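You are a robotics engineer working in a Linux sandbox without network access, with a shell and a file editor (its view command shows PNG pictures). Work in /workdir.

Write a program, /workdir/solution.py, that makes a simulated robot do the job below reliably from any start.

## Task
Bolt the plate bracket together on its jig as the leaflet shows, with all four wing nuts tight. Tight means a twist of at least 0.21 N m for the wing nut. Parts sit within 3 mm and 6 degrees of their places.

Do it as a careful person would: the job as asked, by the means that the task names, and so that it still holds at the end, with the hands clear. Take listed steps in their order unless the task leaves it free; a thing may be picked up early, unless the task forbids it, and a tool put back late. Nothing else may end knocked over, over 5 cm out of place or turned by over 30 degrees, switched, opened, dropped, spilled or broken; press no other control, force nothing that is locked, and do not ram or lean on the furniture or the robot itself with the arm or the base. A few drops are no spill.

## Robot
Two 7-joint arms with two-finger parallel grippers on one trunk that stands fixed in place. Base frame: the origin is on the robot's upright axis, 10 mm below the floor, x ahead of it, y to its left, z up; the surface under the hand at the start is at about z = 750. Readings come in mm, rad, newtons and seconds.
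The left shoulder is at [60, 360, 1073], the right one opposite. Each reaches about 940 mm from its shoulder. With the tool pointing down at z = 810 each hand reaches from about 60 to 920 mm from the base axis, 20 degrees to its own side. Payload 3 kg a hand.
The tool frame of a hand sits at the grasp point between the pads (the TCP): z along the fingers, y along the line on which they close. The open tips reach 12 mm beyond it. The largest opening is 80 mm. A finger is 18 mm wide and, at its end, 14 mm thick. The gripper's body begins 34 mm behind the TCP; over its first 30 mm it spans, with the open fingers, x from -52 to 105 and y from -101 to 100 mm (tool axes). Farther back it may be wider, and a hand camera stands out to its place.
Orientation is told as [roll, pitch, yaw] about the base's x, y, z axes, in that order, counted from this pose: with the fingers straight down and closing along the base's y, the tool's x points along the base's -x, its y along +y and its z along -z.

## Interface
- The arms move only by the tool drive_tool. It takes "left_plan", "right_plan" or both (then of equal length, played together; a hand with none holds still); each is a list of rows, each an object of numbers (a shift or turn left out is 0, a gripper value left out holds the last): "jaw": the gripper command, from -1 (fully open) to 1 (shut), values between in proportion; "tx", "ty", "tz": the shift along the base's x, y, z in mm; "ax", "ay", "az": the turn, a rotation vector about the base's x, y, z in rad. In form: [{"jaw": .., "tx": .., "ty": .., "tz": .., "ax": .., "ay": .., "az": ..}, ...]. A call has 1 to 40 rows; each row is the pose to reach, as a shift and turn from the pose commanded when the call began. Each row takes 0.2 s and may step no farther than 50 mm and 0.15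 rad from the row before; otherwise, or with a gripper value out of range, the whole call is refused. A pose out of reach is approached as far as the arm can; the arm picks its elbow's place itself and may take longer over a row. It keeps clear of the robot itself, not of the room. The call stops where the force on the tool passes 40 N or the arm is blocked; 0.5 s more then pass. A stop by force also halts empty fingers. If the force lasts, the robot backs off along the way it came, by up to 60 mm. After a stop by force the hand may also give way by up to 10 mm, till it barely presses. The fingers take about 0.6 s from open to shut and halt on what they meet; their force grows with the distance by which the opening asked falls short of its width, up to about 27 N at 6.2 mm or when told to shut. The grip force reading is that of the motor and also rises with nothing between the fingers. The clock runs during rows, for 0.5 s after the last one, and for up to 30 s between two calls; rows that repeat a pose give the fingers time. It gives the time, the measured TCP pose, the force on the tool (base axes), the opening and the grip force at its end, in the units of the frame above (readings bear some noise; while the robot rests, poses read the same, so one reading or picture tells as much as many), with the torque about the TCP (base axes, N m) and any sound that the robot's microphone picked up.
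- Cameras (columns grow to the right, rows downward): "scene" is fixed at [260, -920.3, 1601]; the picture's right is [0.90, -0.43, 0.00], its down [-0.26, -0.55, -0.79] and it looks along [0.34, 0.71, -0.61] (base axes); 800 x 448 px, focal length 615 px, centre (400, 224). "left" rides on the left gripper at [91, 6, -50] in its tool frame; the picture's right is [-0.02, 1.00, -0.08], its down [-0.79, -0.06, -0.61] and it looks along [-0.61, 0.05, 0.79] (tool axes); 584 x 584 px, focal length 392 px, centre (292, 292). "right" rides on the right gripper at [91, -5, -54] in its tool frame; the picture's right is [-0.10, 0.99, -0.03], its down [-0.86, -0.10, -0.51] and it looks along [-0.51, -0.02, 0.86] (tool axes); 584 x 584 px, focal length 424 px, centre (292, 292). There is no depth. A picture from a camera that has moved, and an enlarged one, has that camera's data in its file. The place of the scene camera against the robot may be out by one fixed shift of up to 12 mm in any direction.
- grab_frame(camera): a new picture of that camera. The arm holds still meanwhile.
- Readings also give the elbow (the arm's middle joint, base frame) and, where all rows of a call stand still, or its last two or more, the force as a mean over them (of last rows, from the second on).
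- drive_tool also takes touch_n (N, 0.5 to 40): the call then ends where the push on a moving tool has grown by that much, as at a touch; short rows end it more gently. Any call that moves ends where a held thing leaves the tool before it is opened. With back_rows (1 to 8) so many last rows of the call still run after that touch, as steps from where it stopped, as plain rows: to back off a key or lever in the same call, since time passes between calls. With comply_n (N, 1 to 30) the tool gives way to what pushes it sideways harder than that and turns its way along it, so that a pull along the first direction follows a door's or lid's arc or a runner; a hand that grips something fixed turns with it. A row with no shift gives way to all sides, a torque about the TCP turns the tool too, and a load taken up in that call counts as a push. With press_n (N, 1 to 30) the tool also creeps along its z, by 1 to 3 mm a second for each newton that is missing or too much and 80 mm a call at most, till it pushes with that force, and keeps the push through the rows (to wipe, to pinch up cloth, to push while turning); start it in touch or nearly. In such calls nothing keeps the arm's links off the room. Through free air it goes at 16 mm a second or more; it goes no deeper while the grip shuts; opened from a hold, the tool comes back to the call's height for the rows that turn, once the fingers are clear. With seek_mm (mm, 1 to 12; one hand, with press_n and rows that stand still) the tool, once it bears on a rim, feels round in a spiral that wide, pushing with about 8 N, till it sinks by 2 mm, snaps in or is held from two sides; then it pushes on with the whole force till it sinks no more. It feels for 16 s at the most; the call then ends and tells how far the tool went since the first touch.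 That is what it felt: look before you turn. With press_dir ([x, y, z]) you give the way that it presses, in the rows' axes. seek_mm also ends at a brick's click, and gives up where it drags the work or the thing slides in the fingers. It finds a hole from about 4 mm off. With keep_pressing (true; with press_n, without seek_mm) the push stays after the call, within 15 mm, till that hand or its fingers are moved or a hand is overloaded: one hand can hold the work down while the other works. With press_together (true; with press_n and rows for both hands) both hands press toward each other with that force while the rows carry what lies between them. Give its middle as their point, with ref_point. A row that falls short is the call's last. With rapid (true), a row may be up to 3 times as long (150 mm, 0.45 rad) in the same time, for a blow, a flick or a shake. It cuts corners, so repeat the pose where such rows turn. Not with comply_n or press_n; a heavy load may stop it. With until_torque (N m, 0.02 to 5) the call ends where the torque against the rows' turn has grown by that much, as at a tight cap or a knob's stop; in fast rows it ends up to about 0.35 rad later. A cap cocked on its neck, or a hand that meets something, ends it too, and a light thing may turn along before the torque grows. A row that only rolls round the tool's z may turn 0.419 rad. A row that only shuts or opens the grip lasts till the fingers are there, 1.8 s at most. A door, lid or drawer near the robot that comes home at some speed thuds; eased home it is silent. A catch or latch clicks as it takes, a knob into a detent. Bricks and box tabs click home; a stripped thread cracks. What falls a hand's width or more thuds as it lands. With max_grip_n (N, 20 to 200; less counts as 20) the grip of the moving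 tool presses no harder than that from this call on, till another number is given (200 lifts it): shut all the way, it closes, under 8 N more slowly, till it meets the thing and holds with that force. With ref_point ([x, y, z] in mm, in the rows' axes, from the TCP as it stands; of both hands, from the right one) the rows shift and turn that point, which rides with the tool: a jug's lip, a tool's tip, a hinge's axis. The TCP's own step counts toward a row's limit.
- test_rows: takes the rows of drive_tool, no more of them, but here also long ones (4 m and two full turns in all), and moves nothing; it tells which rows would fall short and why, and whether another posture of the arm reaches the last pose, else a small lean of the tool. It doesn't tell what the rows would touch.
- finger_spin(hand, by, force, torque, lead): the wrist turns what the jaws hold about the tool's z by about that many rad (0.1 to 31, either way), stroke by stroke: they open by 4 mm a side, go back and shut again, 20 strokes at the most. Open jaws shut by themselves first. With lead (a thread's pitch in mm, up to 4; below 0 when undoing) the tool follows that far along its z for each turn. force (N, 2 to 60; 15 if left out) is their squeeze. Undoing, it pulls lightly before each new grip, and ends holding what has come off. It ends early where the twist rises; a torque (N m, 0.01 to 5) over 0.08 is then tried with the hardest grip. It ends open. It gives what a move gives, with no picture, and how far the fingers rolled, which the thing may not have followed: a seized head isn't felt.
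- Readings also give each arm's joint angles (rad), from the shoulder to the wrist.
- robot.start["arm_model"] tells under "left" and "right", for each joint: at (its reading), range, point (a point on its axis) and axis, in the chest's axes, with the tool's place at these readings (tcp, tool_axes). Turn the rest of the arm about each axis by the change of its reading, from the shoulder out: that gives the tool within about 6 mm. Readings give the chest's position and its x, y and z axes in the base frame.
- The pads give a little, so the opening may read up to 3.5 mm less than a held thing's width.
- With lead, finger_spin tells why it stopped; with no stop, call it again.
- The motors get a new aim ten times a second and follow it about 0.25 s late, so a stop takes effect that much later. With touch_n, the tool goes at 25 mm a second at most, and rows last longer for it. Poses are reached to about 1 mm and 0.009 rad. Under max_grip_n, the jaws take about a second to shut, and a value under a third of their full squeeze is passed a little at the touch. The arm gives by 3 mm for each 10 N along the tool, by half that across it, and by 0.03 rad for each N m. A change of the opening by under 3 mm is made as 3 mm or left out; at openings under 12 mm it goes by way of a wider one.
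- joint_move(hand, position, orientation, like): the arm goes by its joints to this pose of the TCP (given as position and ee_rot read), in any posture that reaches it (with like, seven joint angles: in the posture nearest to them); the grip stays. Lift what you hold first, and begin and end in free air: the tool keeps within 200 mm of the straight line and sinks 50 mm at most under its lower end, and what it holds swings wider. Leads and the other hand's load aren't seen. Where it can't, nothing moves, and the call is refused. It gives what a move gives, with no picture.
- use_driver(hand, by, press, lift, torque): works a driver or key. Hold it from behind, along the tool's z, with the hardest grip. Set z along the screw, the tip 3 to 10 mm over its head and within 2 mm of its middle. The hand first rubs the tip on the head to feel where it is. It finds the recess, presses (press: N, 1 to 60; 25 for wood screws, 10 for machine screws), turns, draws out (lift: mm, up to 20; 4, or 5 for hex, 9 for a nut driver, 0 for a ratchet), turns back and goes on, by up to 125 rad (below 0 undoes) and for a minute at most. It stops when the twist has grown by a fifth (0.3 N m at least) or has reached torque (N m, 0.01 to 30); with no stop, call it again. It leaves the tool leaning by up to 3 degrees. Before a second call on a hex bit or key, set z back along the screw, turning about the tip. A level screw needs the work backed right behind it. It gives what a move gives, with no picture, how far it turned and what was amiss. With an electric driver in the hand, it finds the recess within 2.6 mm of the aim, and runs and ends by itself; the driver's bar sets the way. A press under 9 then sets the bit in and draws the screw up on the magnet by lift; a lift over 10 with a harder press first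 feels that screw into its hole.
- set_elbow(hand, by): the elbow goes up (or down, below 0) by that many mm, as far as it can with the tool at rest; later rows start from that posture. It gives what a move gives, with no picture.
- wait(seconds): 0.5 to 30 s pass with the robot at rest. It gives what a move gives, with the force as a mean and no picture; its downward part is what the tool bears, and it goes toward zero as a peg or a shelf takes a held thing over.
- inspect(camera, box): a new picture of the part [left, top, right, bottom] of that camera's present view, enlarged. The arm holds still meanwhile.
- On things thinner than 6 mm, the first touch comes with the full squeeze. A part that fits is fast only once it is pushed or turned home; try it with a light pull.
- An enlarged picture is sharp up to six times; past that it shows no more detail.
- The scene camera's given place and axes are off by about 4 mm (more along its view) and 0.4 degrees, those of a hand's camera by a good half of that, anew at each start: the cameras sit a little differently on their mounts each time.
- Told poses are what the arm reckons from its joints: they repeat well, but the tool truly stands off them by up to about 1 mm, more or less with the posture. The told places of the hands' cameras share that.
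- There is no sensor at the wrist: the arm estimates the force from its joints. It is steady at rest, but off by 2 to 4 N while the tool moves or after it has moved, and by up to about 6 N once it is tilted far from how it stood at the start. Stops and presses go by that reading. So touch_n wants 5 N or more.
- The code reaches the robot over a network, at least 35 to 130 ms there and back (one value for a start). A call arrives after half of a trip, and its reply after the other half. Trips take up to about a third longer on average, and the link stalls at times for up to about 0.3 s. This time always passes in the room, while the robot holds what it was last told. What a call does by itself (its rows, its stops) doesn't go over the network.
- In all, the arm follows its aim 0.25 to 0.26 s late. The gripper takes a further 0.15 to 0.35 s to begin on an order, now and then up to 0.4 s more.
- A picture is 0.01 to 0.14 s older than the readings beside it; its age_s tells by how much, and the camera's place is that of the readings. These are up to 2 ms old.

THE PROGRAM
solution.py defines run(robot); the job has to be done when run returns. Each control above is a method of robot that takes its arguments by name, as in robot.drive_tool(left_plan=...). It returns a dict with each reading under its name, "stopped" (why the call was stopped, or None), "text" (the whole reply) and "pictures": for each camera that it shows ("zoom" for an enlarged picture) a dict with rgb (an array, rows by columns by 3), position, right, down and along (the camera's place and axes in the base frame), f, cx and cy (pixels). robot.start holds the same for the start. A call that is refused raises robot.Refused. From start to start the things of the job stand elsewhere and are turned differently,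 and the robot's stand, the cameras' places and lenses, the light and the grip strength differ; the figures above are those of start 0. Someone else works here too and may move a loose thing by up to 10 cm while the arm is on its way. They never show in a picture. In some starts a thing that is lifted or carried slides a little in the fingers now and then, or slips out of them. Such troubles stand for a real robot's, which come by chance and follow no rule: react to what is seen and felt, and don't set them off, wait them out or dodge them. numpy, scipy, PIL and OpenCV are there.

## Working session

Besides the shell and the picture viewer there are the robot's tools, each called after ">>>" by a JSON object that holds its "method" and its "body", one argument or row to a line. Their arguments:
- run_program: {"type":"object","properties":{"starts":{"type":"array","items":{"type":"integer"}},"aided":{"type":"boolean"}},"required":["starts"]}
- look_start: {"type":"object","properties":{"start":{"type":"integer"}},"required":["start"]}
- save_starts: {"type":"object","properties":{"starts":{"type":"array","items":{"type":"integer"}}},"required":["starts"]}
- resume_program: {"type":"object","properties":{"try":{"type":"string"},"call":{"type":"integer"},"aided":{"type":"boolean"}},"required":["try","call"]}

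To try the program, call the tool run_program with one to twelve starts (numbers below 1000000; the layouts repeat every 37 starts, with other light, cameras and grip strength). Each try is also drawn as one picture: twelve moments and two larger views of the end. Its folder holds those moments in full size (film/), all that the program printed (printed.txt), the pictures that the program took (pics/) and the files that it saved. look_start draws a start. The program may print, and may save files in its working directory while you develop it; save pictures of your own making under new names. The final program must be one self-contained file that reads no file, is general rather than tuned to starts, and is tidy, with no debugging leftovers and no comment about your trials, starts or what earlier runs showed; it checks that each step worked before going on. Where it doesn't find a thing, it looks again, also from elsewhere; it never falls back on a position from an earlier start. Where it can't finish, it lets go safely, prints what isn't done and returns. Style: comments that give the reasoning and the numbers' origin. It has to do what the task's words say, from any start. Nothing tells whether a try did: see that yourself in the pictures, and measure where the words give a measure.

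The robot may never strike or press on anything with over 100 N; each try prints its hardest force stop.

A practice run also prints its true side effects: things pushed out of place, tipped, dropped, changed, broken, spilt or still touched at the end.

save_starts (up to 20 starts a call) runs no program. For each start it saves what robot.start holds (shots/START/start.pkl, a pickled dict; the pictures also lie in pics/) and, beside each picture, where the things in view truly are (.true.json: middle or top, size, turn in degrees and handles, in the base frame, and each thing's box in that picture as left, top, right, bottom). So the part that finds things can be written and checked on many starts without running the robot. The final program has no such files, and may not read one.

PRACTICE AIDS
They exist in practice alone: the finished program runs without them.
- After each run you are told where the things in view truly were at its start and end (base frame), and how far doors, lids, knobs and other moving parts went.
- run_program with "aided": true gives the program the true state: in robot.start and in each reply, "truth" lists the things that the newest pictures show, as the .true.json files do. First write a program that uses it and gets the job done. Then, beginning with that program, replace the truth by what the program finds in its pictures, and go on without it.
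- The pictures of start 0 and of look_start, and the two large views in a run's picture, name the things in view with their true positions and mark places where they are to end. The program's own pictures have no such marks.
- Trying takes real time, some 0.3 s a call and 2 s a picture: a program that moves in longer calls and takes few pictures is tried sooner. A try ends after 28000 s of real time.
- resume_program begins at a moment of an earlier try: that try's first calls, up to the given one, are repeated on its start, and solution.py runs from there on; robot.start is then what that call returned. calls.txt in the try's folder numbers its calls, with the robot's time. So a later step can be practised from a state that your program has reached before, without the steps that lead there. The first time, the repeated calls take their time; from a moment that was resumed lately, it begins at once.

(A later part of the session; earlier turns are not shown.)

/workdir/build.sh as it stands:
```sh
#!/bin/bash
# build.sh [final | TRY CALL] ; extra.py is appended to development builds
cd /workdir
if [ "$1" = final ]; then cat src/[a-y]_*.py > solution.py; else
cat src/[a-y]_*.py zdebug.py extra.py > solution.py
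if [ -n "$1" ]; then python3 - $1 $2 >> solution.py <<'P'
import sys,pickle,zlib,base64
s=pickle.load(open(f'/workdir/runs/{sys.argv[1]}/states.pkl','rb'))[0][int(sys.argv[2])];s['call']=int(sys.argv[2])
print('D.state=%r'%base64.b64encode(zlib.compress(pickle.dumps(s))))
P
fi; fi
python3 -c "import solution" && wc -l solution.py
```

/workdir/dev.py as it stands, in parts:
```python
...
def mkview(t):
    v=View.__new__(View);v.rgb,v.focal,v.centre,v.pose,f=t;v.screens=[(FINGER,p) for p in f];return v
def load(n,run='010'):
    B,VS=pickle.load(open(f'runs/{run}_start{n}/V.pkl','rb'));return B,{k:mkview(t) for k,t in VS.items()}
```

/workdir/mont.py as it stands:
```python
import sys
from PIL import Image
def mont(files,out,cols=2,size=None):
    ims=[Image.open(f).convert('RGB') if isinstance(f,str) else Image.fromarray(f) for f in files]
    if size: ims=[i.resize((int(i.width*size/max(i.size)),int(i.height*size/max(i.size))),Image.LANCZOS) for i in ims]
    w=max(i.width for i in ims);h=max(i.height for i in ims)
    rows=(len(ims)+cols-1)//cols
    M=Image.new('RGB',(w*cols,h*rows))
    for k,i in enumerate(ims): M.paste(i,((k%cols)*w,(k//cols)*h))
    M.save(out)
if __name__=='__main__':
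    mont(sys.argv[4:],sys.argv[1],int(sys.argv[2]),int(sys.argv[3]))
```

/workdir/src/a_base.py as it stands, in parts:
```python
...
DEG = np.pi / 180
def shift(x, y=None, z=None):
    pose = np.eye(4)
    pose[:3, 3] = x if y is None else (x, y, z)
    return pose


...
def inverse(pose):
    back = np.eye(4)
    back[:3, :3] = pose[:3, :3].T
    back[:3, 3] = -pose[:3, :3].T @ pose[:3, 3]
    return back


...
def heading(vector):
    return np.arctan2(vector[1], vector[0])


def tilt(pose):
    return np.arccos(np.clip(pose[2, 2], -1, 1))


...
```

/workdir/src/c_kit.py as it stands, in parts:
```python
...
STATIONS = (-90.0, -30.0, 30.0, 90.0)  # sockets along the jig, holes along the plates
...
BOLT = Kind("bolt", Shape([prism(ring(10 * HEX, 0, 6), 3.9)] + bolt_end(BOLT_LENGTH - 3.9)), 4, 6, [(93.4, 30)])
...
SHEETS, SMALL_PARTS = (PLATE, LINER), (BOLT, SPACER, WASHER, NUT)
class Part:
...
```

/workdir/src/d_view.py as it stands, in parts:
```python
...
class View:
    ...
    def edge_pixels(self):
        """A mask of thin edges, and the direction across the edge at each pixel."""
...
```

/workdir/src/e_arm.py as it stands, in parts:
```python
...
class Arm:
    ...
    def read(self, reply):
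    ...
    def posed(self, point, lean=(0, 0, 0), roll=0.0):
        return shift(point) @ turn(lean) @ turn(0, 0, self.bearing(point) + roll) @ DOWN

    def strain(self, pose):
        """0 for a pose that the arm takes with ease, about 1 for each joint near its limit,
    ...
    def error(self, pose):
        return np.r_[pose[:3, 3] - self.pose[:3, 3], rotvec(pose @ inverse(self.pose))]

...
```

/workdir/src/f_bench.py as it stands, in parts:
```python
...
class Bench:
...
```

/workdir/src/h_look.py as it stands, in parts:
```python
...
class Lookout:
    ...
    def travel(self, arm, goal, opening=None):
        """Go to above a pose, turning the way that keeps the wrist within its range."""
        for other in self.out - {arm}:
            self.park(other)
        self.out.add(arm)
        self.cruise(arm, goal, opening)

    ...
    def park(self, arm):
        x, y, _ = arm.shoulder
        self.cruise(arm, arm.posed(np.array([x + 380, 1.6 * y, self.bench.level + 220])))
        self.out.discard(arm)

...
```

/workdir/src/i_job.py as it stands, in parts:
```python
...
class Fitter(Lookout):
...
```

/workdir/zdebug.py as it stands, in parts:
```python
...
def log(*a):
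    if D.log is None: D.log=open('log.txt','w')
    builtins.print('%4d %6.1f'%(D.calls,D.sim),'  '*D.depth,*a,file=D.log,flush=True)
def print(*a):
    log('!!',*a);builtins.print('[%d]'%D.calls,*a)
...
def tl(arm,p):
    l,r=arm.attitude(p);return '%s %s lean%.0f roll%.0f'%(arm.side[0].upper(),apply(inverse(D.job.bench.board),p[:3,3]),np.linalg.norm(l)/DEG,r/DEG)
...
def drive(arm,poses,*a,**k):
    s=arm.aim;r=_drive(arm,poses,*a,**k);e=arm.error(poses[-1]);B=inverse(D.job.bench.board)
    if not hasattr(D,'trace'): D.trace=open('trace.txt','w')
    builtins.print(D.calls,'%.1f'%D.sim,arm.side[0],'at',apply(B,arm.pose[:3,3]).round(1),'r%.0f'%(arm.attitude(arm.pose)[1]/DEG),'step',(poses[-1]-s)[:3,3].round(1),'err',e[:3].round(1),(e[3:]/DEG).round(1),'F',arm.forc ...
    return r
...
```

```bash
cd /workdir && cat runs/019_start19/trace.txt | tr -s ' ' | cut -c1-200
```

```text
613 980.3 l at [-184.9 8.4 120.3] r-61 step [ 16.8 -106.5 -149. ] err [ 0. -0.5 0.7] [-0.4 -0. -0.5] F [ 0.9 2.2 -2. ] -0.09 w 70.2 
615 984.3 l at [-176.3 1.6 120.7] r-150 step [ 8.5 -6.6 0.5] err [-0.1 -0.2 0.8] [-0. 0.4 -0.4] F [0.3 1.8 0.2] -0.06 w 70.2 
617 992.0 l at [-183.7 0.4 81.5] r45 step [ -7.8 -1.2 -39.7] err [-0.3 -0.4 0.3] [ 0. 0. -0.4] F [0.9 2.5 1.1] 0.02 w 40.0 
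619 993.3 l at [-184. -0. 29.9] r45 step [ 0. 0. -51.] err [-0. 0. 1.] [-0.1 -0. -0.3] F [-0.1 2. 0.2] -0.01 w 40.0 
620 994.5 l at [-184. 0.3 15.9] r45 step [ 0. 0. -14.] err [-0. -0.3 1. ] [-0.1 -0. -0.3] F [ 0.9 1.2 -1.2] -0.02 w 40.0 
621 995.9 l at [-184. 0.3 15.9] r45 step [0. 0. 0.] err [-0. -0.3 1. ] [ 0. 0. -0.3] F [ 0.8 1.1 -1.1] -0.04 w 31.3 
622 997.6 l at [-183.7 0.3 85.3] r45 step [ 0. 0. 68.9] err [-0.3 -0.3 0.5] [-0.1 -0.3 -0.3] F [ 0.9 2.5 -0.4] -0.18 w 31.3 
623 1001.6 l at [ 0.1 -29.7 85.4] r-56 step [183.9 -31.5 -0.1] err [ 0. -0.4 0.5] [-0.1 -0. -0.4] F [2.4 1.1 0.3] -0.11 w 31.3 
625 1003.0 l at [ 0.4 -29.9 74.3] r-57 step [ 0. -0.4 -10.9] err [-0.3 -0.6 0.7] [-0.3 -0.2 -0.1] F [ 2.3 2.8 -0.9] -0.08 w 31.3 
626 1004.2 l at [ 0.1 -31.2 75.3] r-57 step [ 0. -0.8 0.8] err [ 0. -0.1 0.5] [-0.3 -0.2 -0.1] F [ 3.3 2.3 -0.9] -0.16 w 31.3 
627 1005.4 l at [ 0.3 -30.3 75.6] r-57 step [0. 0.8 0. ] err [-0.2 0.6 -0.6] [-0.3 -0.2 -0.1] F [ 1.9 2.1 -1.4] -0.16 w 31.3 
628 1006.6 l at [ 0.2 -30.4 74.5] r-57 step [ 0. 0. -0.8] err [-0.1 -0.1 -0.3] [-0.3 -0.2 -0.1] F [ 1.6 1. -1.1] -0.15 w 31.3 
629 1008.3 l at [ 0.2 -30.3 74.5] r-57 step [0. 0. 0.] err [-0.1 -0.2 0.5] [-0.3 -0.2 -0.1] F [ 1.6 1.1 -1.1] -0.17 w 31.3 
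630 1010.9 l at [ 0.1 -28.4 75. ] r98 step [0. 0. 0.] err [ 0. -2.1 -0. ] [ 0.6 -0.6 0.4] F [ 2. 3.6 -0.9] -0.15 w 31.3 
631 1012.8 l at [ 0.2 -28.5 75. ] r98 step [0. 0. 0.] err [-0.1 -2. -0. ] [ 0.6 -0.6 0.4] F [ 2. 3.5 -0.9] -0.16 w 31.3 
632 1014.6 l at [ 0.4 -30.3 74.7] r8 step [0. 0. 0.] err [-0.3 -0.2 0.3] [-0. -0.1 -0.4] F [1.9 2.9 0.5] -0.06 w 31.3 
633 1016.6 l at [ 0.5 -30.5 74.4] r-84 step [0. 0. 0.] err [-0.4 0. 0.6] [-0.1 0.2 -0.2] F [2.2 1.3 0.5] -0.08 w 31.3 
634 1018.3 l at [ 0.3 -30.7 74.6] r-175 step [0. 0. 0.] err [-0.2 0.2 0.4] [ 0.3 0.2 -1. ] F [ 0.7 1.5 -0.2] -0.08 w 31.3 
635 1023.1 l at [ 0.7 -30.3 74.3] r-39 step [0. 0. 0.] err [-0.6 -0.2 0.7] [-0.1 0.1 0. ] F [ 1.3 1.2 -0.9] 0.02 w 31.3 
636 1028.0 l at [ 0.2 -28.4 74.9] r98 step [0. 0. 0.] err [-0.1 -2.1 0.1] [ 0.5 -0.3 0.5] F [ 2.1 3. -0.3] -0.11 w 31.3 
637 1029.9 l at [ -0.1 -29.2 84.4] r99 step [ 0. 0. 10.] err [ 0.2 -1.3 0.6] [ 0.5 -0.3 0. ] F [ 1.1 0.8 -3.5] -0.16 w 31.3 
```

```bash
cd /workdir && sed -i "s/'w',arm.width,'STOP' if r else ''/'w',arm.width,'q',np.round(arm.reply[arm.side+'_joint angles'],1),'STOP' if r else ''/" zdebug.py && python3 - <<'E'
import pickle,numpy as np
s=pickle.load(open('/workdir/shots/0/start.pkl','rb'))
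for k,v in s['arm_model']['left'].items(): print(k,np.round(v,2).tolist())
print(np.round(s['arm_model']['right']['range'],2).tolist())
E
cat > extra.py <<'E'
def fb(self):
    rng=np.random.default_rng(int(self.arms[0].pose[0,3]*10))
    self.bench=Bench(shift(700,0,790),shift(1100,0,790))
    for arm in self.arms:
      n=0;home=np.array(arm.reply[arm.side+'_joint angles'])
      while n<30:
        p=np.array([rng.uniform(380,720),arm.shoulder[1]*rng.uniform(-.4,1.3),860 if arm.side=='left' else 900])
        g=arm.posed(p,np.r_[rng.uniform(-1,1,size=2)*.55*(n%2),0],rng.uniform(*arm.roll_range))
        if not np.isfinite(arm.strain(g)): continue
        n+=1
        try: self.travel(arm,g)
        except Setback as e: log(e)
        q=np.array(arm.reply[arm.side+'_joint angles'])
        if abs(q[2])>1 or np.abs(arm.error(arm.aim)[:3]).max()>.9: log(n,tl(arm,g),q,arm.error(arm.aim)[:3])
        if abs(q[2])>1.7:
            self.park(arm);log('parked',arm.reply[arm.side+'_joint angles'])
            try:
                arm.read(arm.robot.joint_move(hand=arm.side,position=arm.reply[arm.side+'_position'],orientation=arm.reply[arm.side+'_ee_rot'],like=home.tolist()));arm.aim=arm.pose
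            except Exception as e: log(e)
            log('reset',arm.reply[arm.side+'_joint angles'])
    raise SystemExit
Fitter.find_bench=fb
E
./build.sh
```

```text
at [0.26, -0.07, 0.12, 2.21, 0.01, 1.0, 0.38]
range [[-2.86, 2.86], [-1.73, 1.73], [-2.86, 2.86], [0.1, 3.04], [-2.86, 2.86], [-0.58, 3.12], [-3.65, 2.08]]
point [[60.0, 360.0, 0.0], [60.0, 360.0, 0.0], [38.7, 365.6, 315.2], [115.0, 334.8, 320.9], [456.5, 198.4, 183.0], [456.5, 198.4, 183.0], [538.4, 165.9, 76.1]]
axis [[0.0, 0.0, -1.0], [0.26, 0.97, 0.0], [0.07, -0.02, -1.0], [0.37, 0.93, 0.01], [-0.78, 0.31, 0.54], [0.37, 0.93, 0.0], [-0.0, 0.0, 1.0]]
1604 solution.pyTraceback (most recent call last):
  File "<stdin>", line 3, in <module>
    return _wrapfunc(a, 'round', decimals=decimals, out=out)
    return _wrapit(obj, method, *args, **kwds)
    result = getattr(arr, method)(*args, **kwds)
numpy._core._exceptions._UFuncOutputCastingError: Cannot cast ufunc 'multiply' output from dtype('float64') to dtype('bool') with casting rule 'same_kind'
```

>>> {"method": "run_program", "body": {
  "starts": [0]
}}

```text
start 0: the program ran to its end; ended at 289 s after 63 calls; force stops 0; side effects: none; picture: runs/020_start0/film.png
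truly, at the start (base frame, mm): slim bracket plate middle [661.0, 45.0, 774.0], turned 86.0 degrees; grey felt liner middle [779.0, 233.0, 775.0], turned 168.0 degrees; slim bracket plate middle [787.0, 346.0, 774.0], turned 180.0 degrees; long bolt middle [781.0, -261.0, 778.0], turned 5.0 degrees; white spacer middle [776.0, -341.0, 767.0], turned 27.0 degrees; wide washer middle [694.0, -132.0, 769.0], turned -75.0 degrees; long bolt middle [838.0, -283.0, 778.0], turned -4.0 degrees; white spacer middle [585.0, -257.0, 767.0], turned -120.0 degrees; wide washer middle [688.0, -190.0, 769.0], turned 97.0 degrees; long bolt middle [589.0, -180.0, 778.0], turned 27.0 degrees; white spacer middle [864.0, -148.0, 767.0], turned 98.0 degrees; wide washer middle [682.0, -248.0, 769.0], turned 72.0 degrees; long bolt middle [738.0, -106.0, 778.0], turned -83.0 degrees; white spacer middle [843.0, -336.0, 767.0], turned -103.0 degrees; wide washer middle [676.0, -304.0, 769.0], turned -98.0 degrees; wing nut middle [599.0, -332.0, 765.0], turned 22.0 degrees
truly, at the end (base frame, mm): slim bracket plate middle [661.0, 45.0, 774.0], turned 86.0 degrees; grey felt liner middle [779.0, 233.0, 775.0], turned 168.0 degrees; slim bracket plate middle [787.0, 346.0, 774.0], turned 180.0 degrees; long bolt middle [781.0, -261.0, 778.0], turned 5.0 degrees; white spacer middle [776.0, -341.0, 767.0], turned 27.0 degrees; wide washer middle [694.0, -132.0, 769.0], turned -75.0 degrees; long bolt middle [838.0, -283.0, 778.0], turned -4.0 degrees; white spacer middle [585.0, -257.0, 767.0], turned -120.0 degrees; wide washer middle [688.0, -190.0, 769.0], turned 97.0 degrees; long bolt middle [589.0, -180.0, 778.0], turned 27.0 degrees; white spacer middle [864.0, -148.0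, 767.0], turned 98.0 degrees; wide washer middle [682.0, -248.0, 769.0], turned 72.0 degrees; long bolt middle [738.0, -106.0, 778.0], turned -83.0 degrees; white spacer middle [843.0, -336.0, 767.0], turned -103.0 degrees; wide washer middle [676.0, -304.0, 769.0], turned -98.0 degrees; wing nut middle [599.0, -332.0, 765.0], turned 22.0 degrees
[63] fitted 0 real 130
```

```bash
cd /workdir && cat runs/020_start0/log.txt | tr -s ' ' | cut -c1-250
```

```text
 20 89.7 19 L [-121.85 -117. 70. ] lean0 roll-116 [ 0.66 0.71 0.11 1.56 -0.08 0.88 -1.98] [ 0.55 -1. -0.1 ]
 29 136.1 28 L [ 9.71 80.54 70. ] lean10 roll-26 [ 0.53 0.68 -0.12 1.6 -0.12 0.82 -0.34] [ 0.11 -0.96 0.1 ]
 49 214.5 17 R [-36.59 -5.49 110. ] lean0 roll-64 [ 0.55 0.65 -0.02 1.57 0.02 0.92 1.1 ] [-0.09 -0.99 -0.8 ]
 63 289.4 !! fitted 0 real 130
```

```bash
cd /workdir && cat > extra.py <<'E'
def install(self,kind,seat):
    for arm in self.arms: log(arm.reply[arm.side+'_joint angles'] if arm.side+'_joint angles' in arm.reply else '')
    arm=self.arms[0];home=[0.26, -0.07, 0.124, 2.211, 0.01, 0.998, 0.377]
    self.travel(arm,arm.posed(np.array([645,157,880.])))
    log('out',arm.reply[arm.side+'_joint angles'])
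    arm.read(arm.robot.set_elbow(hand='left',by=200));log('elbow',arm.reply[arm.side+'_joint angles'],arm.error(arm.aim))
    self.park(arm);log('parked',arm.reply[arm.side+'_joint angles'])
    try:
        arm.read(arm.robot.joint_move(hand=arm.side,position=arm.reply[arm.side+'_position'],orientation=arm.reply[arm.side+'_ee_rot'],like=home))
    except Exception as e: log(e)
    log('reset',arm.reply[arm.side+'_joint angles'],arm.error(arm.aim))
    self.travel(arm,arm.posed(np.array([645,157,880.])))
    log('out',arm.reply[arm.side+'_joint angles'],arm.error(arm.aim))
    raise SystemExit
Fitter.install=install
E
./build.sh 011_start19 610
```

```text
1598 solution.py
```

>>> {"method": "resume_program", "body": {
  "try": "011_start19",
  "call": 610
}}

```text
start 19: the program ran to its end; ended at 982 s after 7 calls; force stops 0; side effects: none; picture: runs/021_start19/film.png
truly, at the start (base frame, mm): slim bracket plate middle [507.0, 191.0, 772.0], turned 90.0 degrees; grey felt liner middle [603.0, 386.0, 773.0], turned 174.0 degrees; slim bracket plate middle [605.0, 498.0, 772.0], turned -165.0 degrees; long bolt middle [432.0, 56.0, 776.0], turned -131.0 degrees; white spacer middle [683.0, -124.0, 764.0], turned 27.0 degrees; wide washer middle [558.0, 18.0, 767.0], turned -105.0 degrees; long bolt middle [592.0, -128.0, 776.0], turned -161.0 degrees; white spacer middle [654.0, -155.0, 764.0], turned -158.0 degrees; wide washer middle [558.0, -40.0, 767.0], turned 101.0 degrees; long bolt middle [598.0, 47.0, 776.0], turned 32.0 degrees; white spacer middle [615.0, -38.0, 764.0], turned -145.0 degrees; wide washer middle [556.0, -98.0, 767.0], turned 92.0 degrees; long bolt middle [699.0, 46.0, 776.0], turned 18.0 degrees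; white spacer middle [603.0, -162.0, 764.0], turned 101.0 degrees; wide washer middle [556.0, -156.0, 767.0], turned 87.0 degrees; wing nut middle [477.0, 336.0, 763.0], turned -130.0 degrees
truly, at the end (base frame, mm): slim bracket plate middle [645.0, 187.0, 780.0], turned 89.0 degrees; grey felt liner middle [644.0, 187.0, 784.0], turned 89.0 degrees; slim bracket plate middle [645.0, 188.0, 804.0], turned 89.0 degrees; long bolt middle [645.0, 217.0, 794.0], turned -151.0 degrees; wide washer middle [646.0, 278.0, 806.0], turned -77.0 degrees; long bolt middle [644.0, 157.0, 794.0], turned -151.0 degrees; wide washer middle [645.0, 217.0, 806.0], turned 119.0 degrees; long bolt middle [644.0, 97.0, 794.0], turned 30.0 degrees; white spacer middle [644.0, 97.0, 794.0], turned -136.0 degrees; wide washer middle [643.0, 97.0, 806.0], turned 104.0 degrees; long bolt middle [646.0, 277.0, 794.0], turned -31.0 degrees; wide washer middle [644.0, 157.0, 806.0], turned 119.0 degrees; wing nut middle [478.0, 338.0, 763.0], turned -130.0 degrees; wing nut middle [429.0, -11.0, 763.0], turned -53.0 degrees; wing nut middle [457.0, -152.0, 765.0], turned 82.0 degrees; wing nut middle [460.0, 189.0, 765.0], turned 112.0 degrees
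[617] fitted 15 real 10
```

```bash
cd /workdir && cat runs/021_start19/log.txt | tr -s ' ' | cut -c1-450; head -4 runs/021_start19/trace.txt
```

```text
 612 0.0 [1.216, -0.812, -1.0, 2.594, -0.726, 1.18, -0.562]
 612 0.0 [-2.339, 0.689, 1.845, 2.501, -0.796, 1.026, 0.586]
 613 969.5 out [2.639, -0.719, -2.218, 1.904, -0.74, 0.909, 0.464]
 614 970.7 . set_elbow {'hand': 'left', 'by': 200} F [1.4, 2.0, -1.4] T [-0.21, 0.18, -0.1] w 70.2 at [ 1.39 -31.18 123.58] ['left hand out of reach, approached as far as the arm can: row 1']
 614 970.7 elbow [2.861, -0.578, -2.482, 1.927, -0.485, 0.806, 0.314] [-0.5 0.3 0.5 -0. -0. -0. ]
 615 974.3 parked [1.733, 0.297, -2.243, 2.545, 0.316, 0.813, -0.23]
 616 978.3 . joint_move {'hand': 'left', 'position': [439.8, 576.2, 975.5], 'orientation': [0.003, 0.002, 0.522], 'like': [0.26, -0.07, 0.124, 2.211, 0.01, 0.998, 0.377]} F [1.1, 0.9, 0.5] T [-0.14, 0.17, -0.2] w 70.2 at [-207.48 386.57 219.77] 
 616 978.3 reset [-0.187, -0.201, -0.333, 2.555, -0.096, 0.778, 0.08] [ 0.1 0. -0.07 -0. -0. -0.01]
 617 981.9 out [0.271, 0.464, 0.066, 1.953, -0.052, 0.728, 0.04] [-0.1 0.3 0.4 -0.01 -0. -0. ]
 617 981.9 !! fitted 15 real 10
613 969.5 l at [  1.3 -30.6 123.4] r0 step [ 202.3 -146.6 -146.1] err [-0.4 -0.3  0.7] [-0.5 -0.1 -0.2] F [ 0.3  2.4 -1. ] -0.14 w 70.2 q [ 2.6 -0.7 -2.2  1.9 -0.7  0.9  0.5] 
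615 974.3 l at [-207.6  386.8  219.3] r0 step [-205.   419.    95.9] err [ 0.2 -0.2  0.4] [-0.1 -0.2 -0.3] F [ 0.6  0.4 -0.6] -0.21 w 70.2 q [ 1.7  0.3 -2.2  2.5  0.3  0.8 -0.2] 
617 981.9 l at [  1.  -31.2 123.7] r0 step [ 205.  -419.   -95.9] err [-0.1  0.3  0.4] [-0.3 -0.  -0.2] F [-0.5  2.2  0.9] -0.24 w 70.2 q [ 0.3  0.5  0.1  2.  -0.1  0.7  0. ] 
```

```bash
cd /workdir && ls runs/011_start19/pics | head -5; ls runs/011_start19/pics | wc -l; cat >> dev.py <<'E'
import os
KINDS={k.name:k for k in SHEETS+SMALL_PARTS}
class Run:
    def __init__(s,name):
        s.dir=glob.glob(f'/workdir/runs/{name}')[0];s.S,s.P=pickle.load(open(s.dir+'/states.pkl','rb'))
        s.files=sorted(glob.glob(s.dir+'/pics/*zoom*.png')+glob.glob(s.dir+'/pics/*zoom*.jpg'),key=lambda f:int(os.path.basename(f).split('_')[0]));s.calls=sorted(s.P)
    def view(s,c):
        f,ce,p,fi,_=s.P[c]
        return mkview((cv2.imread(s.files[s.calls.index(c)])[...,::-1].copy(),f,ce,p,fi))
    def bench(s,c):
        st=s.S[max(k for k in s.S if k<=c) if c>=min(s.S) else min(s.S)];b=Bench(st['board'],st['leaflet'])
        for key in ('loose','fitted'):
            for n,pose,su,sg in st[key]:
                p=Part(KINDS[n],pose,su);p.staged=sg;getattr(b,key).append(p)
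        s.B=b;return b
    def bd(s,p):
        q=inverse(s.B.board)@p
        return '%s t%.1f y%.1f'%(q[:3,3].round(1),tilt(q)/DEG,heading(q[:,2] if tilt(q)>1 else q[:,0])/DEG)
def arms(n=0):
    class R: start=pickle.load(open(f'/workdir/shots/{n}/start.pkl','rb'))
    A=[Arm(R,'left'),Arm(R,'right')]
    for a in A: a.stations=dict.fromkeys(STATIONS)
    return A
E
python3 - <<'E'
exec(open('/workdir/dev.py').read())
r=Run('011_start19');print(len(r.files),len(r.calls))
E
grep -n "!!\|survey" runs/011_start19/log.txt | cut -c1-150; grep -B1 "isn't where" runs/011_start19/log.txt | cut -c1-150;  grep "!!\|measure" runs/011_start3/log.txt | tail -16| cut -c1-150
```

```text
000_left.json
000_left.png
000_right.json
000_right.png
000_scene.json
620
307 307
6:  33   60.0  survey 
10:  37   69.8  survey -> ['bolt', 'spacer', 'washer', 'wing nut'] (5.8s)
14:  58  108.8  survey 
84: 150  194.4  survey -> [] (59.2s)
239: 316  492.0  !! Trying again: no spacer is where one was seen.
243: 322  512.3  !! Trying again: no spacer is where one was seen.
244: 323  513.5  survey 
247: 327  517.3  survey -> [] (1.8s)
369: 453  765.3  !! Trying again: the wing nut isn't where it was let go.
370: 454  766.7  survey 
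430: 569  888.8  survey -> ['wing nut'] (25.6s)
446: 587  941.3  !! Trying again: the wing nut isn't where it was let go.
447: 588  942.7  survey 
467: 610  955.0  survey -> [] (10.5s)
484: 623 1002.4  !! fitted 15 real 1015
 453  765.3  identify -> [-179.07 -339.77   11.02] None [np.float64(0.53)] (0.4s)
 453  765.3  !! Trying again: the wing nut isn't where it was let go.
--
 587  941.3  identify -> [-179.73    0.14   10.55] None [np.float64(0.5)] (0.3s)
 587  941.3  !! Trying again: the wing nut isn't where it was let go.
 185  297.4  !! Trying again: the bolt didn't go down onto its seat.
 195  317.3  measure -> left None [np.float64(0.19)] (0.4s)
 195  317.3  !! Trying again: no bolt is where one was seen.
 206  333.0  measure -> left [103.21 -54.43  -0.14] t0.2 y24.7 [np.float64(0.71)] (0.4s)
 221  354.8  !! Trying again: no bolt can be taken.
 222  355.9  !! Trying again: no bolt can be taken.
 223  356.9  !! Trying again: no bolt can be taken.
 224  357.9  !! Trying again: no bolt can be taken.
 225  358.9  !! Trying again: no bolt can be taken.
 226  359.9  !! Trying again: no bolt can be taken.
 227  360.9  !! Trying again: no bolt can be taken.
 228  361.9  !! Trying again: no bolt can be taken.
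 229  362.9  !! Trying again: no bolt can be taken.
 230  363.9  !! Trying again: no bolt can be taken.
 231  364.9  !! Traceback (most recent call last):
 231  364.9  !! fitted 3 real 416
```

```bash
cd /workdir && grep "identify.*bolt" runs/011_start3/log.txt | tail -1 | cut -c1-150; python3 - <<'E'
exec(open('/workdir/dev.py').read())
r=Run('011_start19');ims=[]
for c in (453,587,599):
    v=r.view(c);ims.append(r.dir+'/d%04d.jpg'%c);im=v.rgb.copy();im[v.edge_pixels[0]]=(0,255,255);im[v.strong_edges]=(255,0,0);ims.append(im)
mont(ims[::2]+ims[1::2],'tmp/m.jpg',3,480)
r=Run('011_start3');b=r.bench(225)
for p in b.loose:
    if p.kind is BOLT: print(r.bd(p.pose),p.support,p.pose[:3,3])
E
```

```text
 199  320.4    identify -> [-244.6  -308.9     8.07] bolt [-244.49 -298.96   -3.24] t95.2 y24.9 [np.float64(0.67), np.float64(0.52), np.float64(0.29),
[-244.5 -299.    -2.6] t95.2 y-73.9 0.6666666666666666 [447.483 -63.609 750.048]
```

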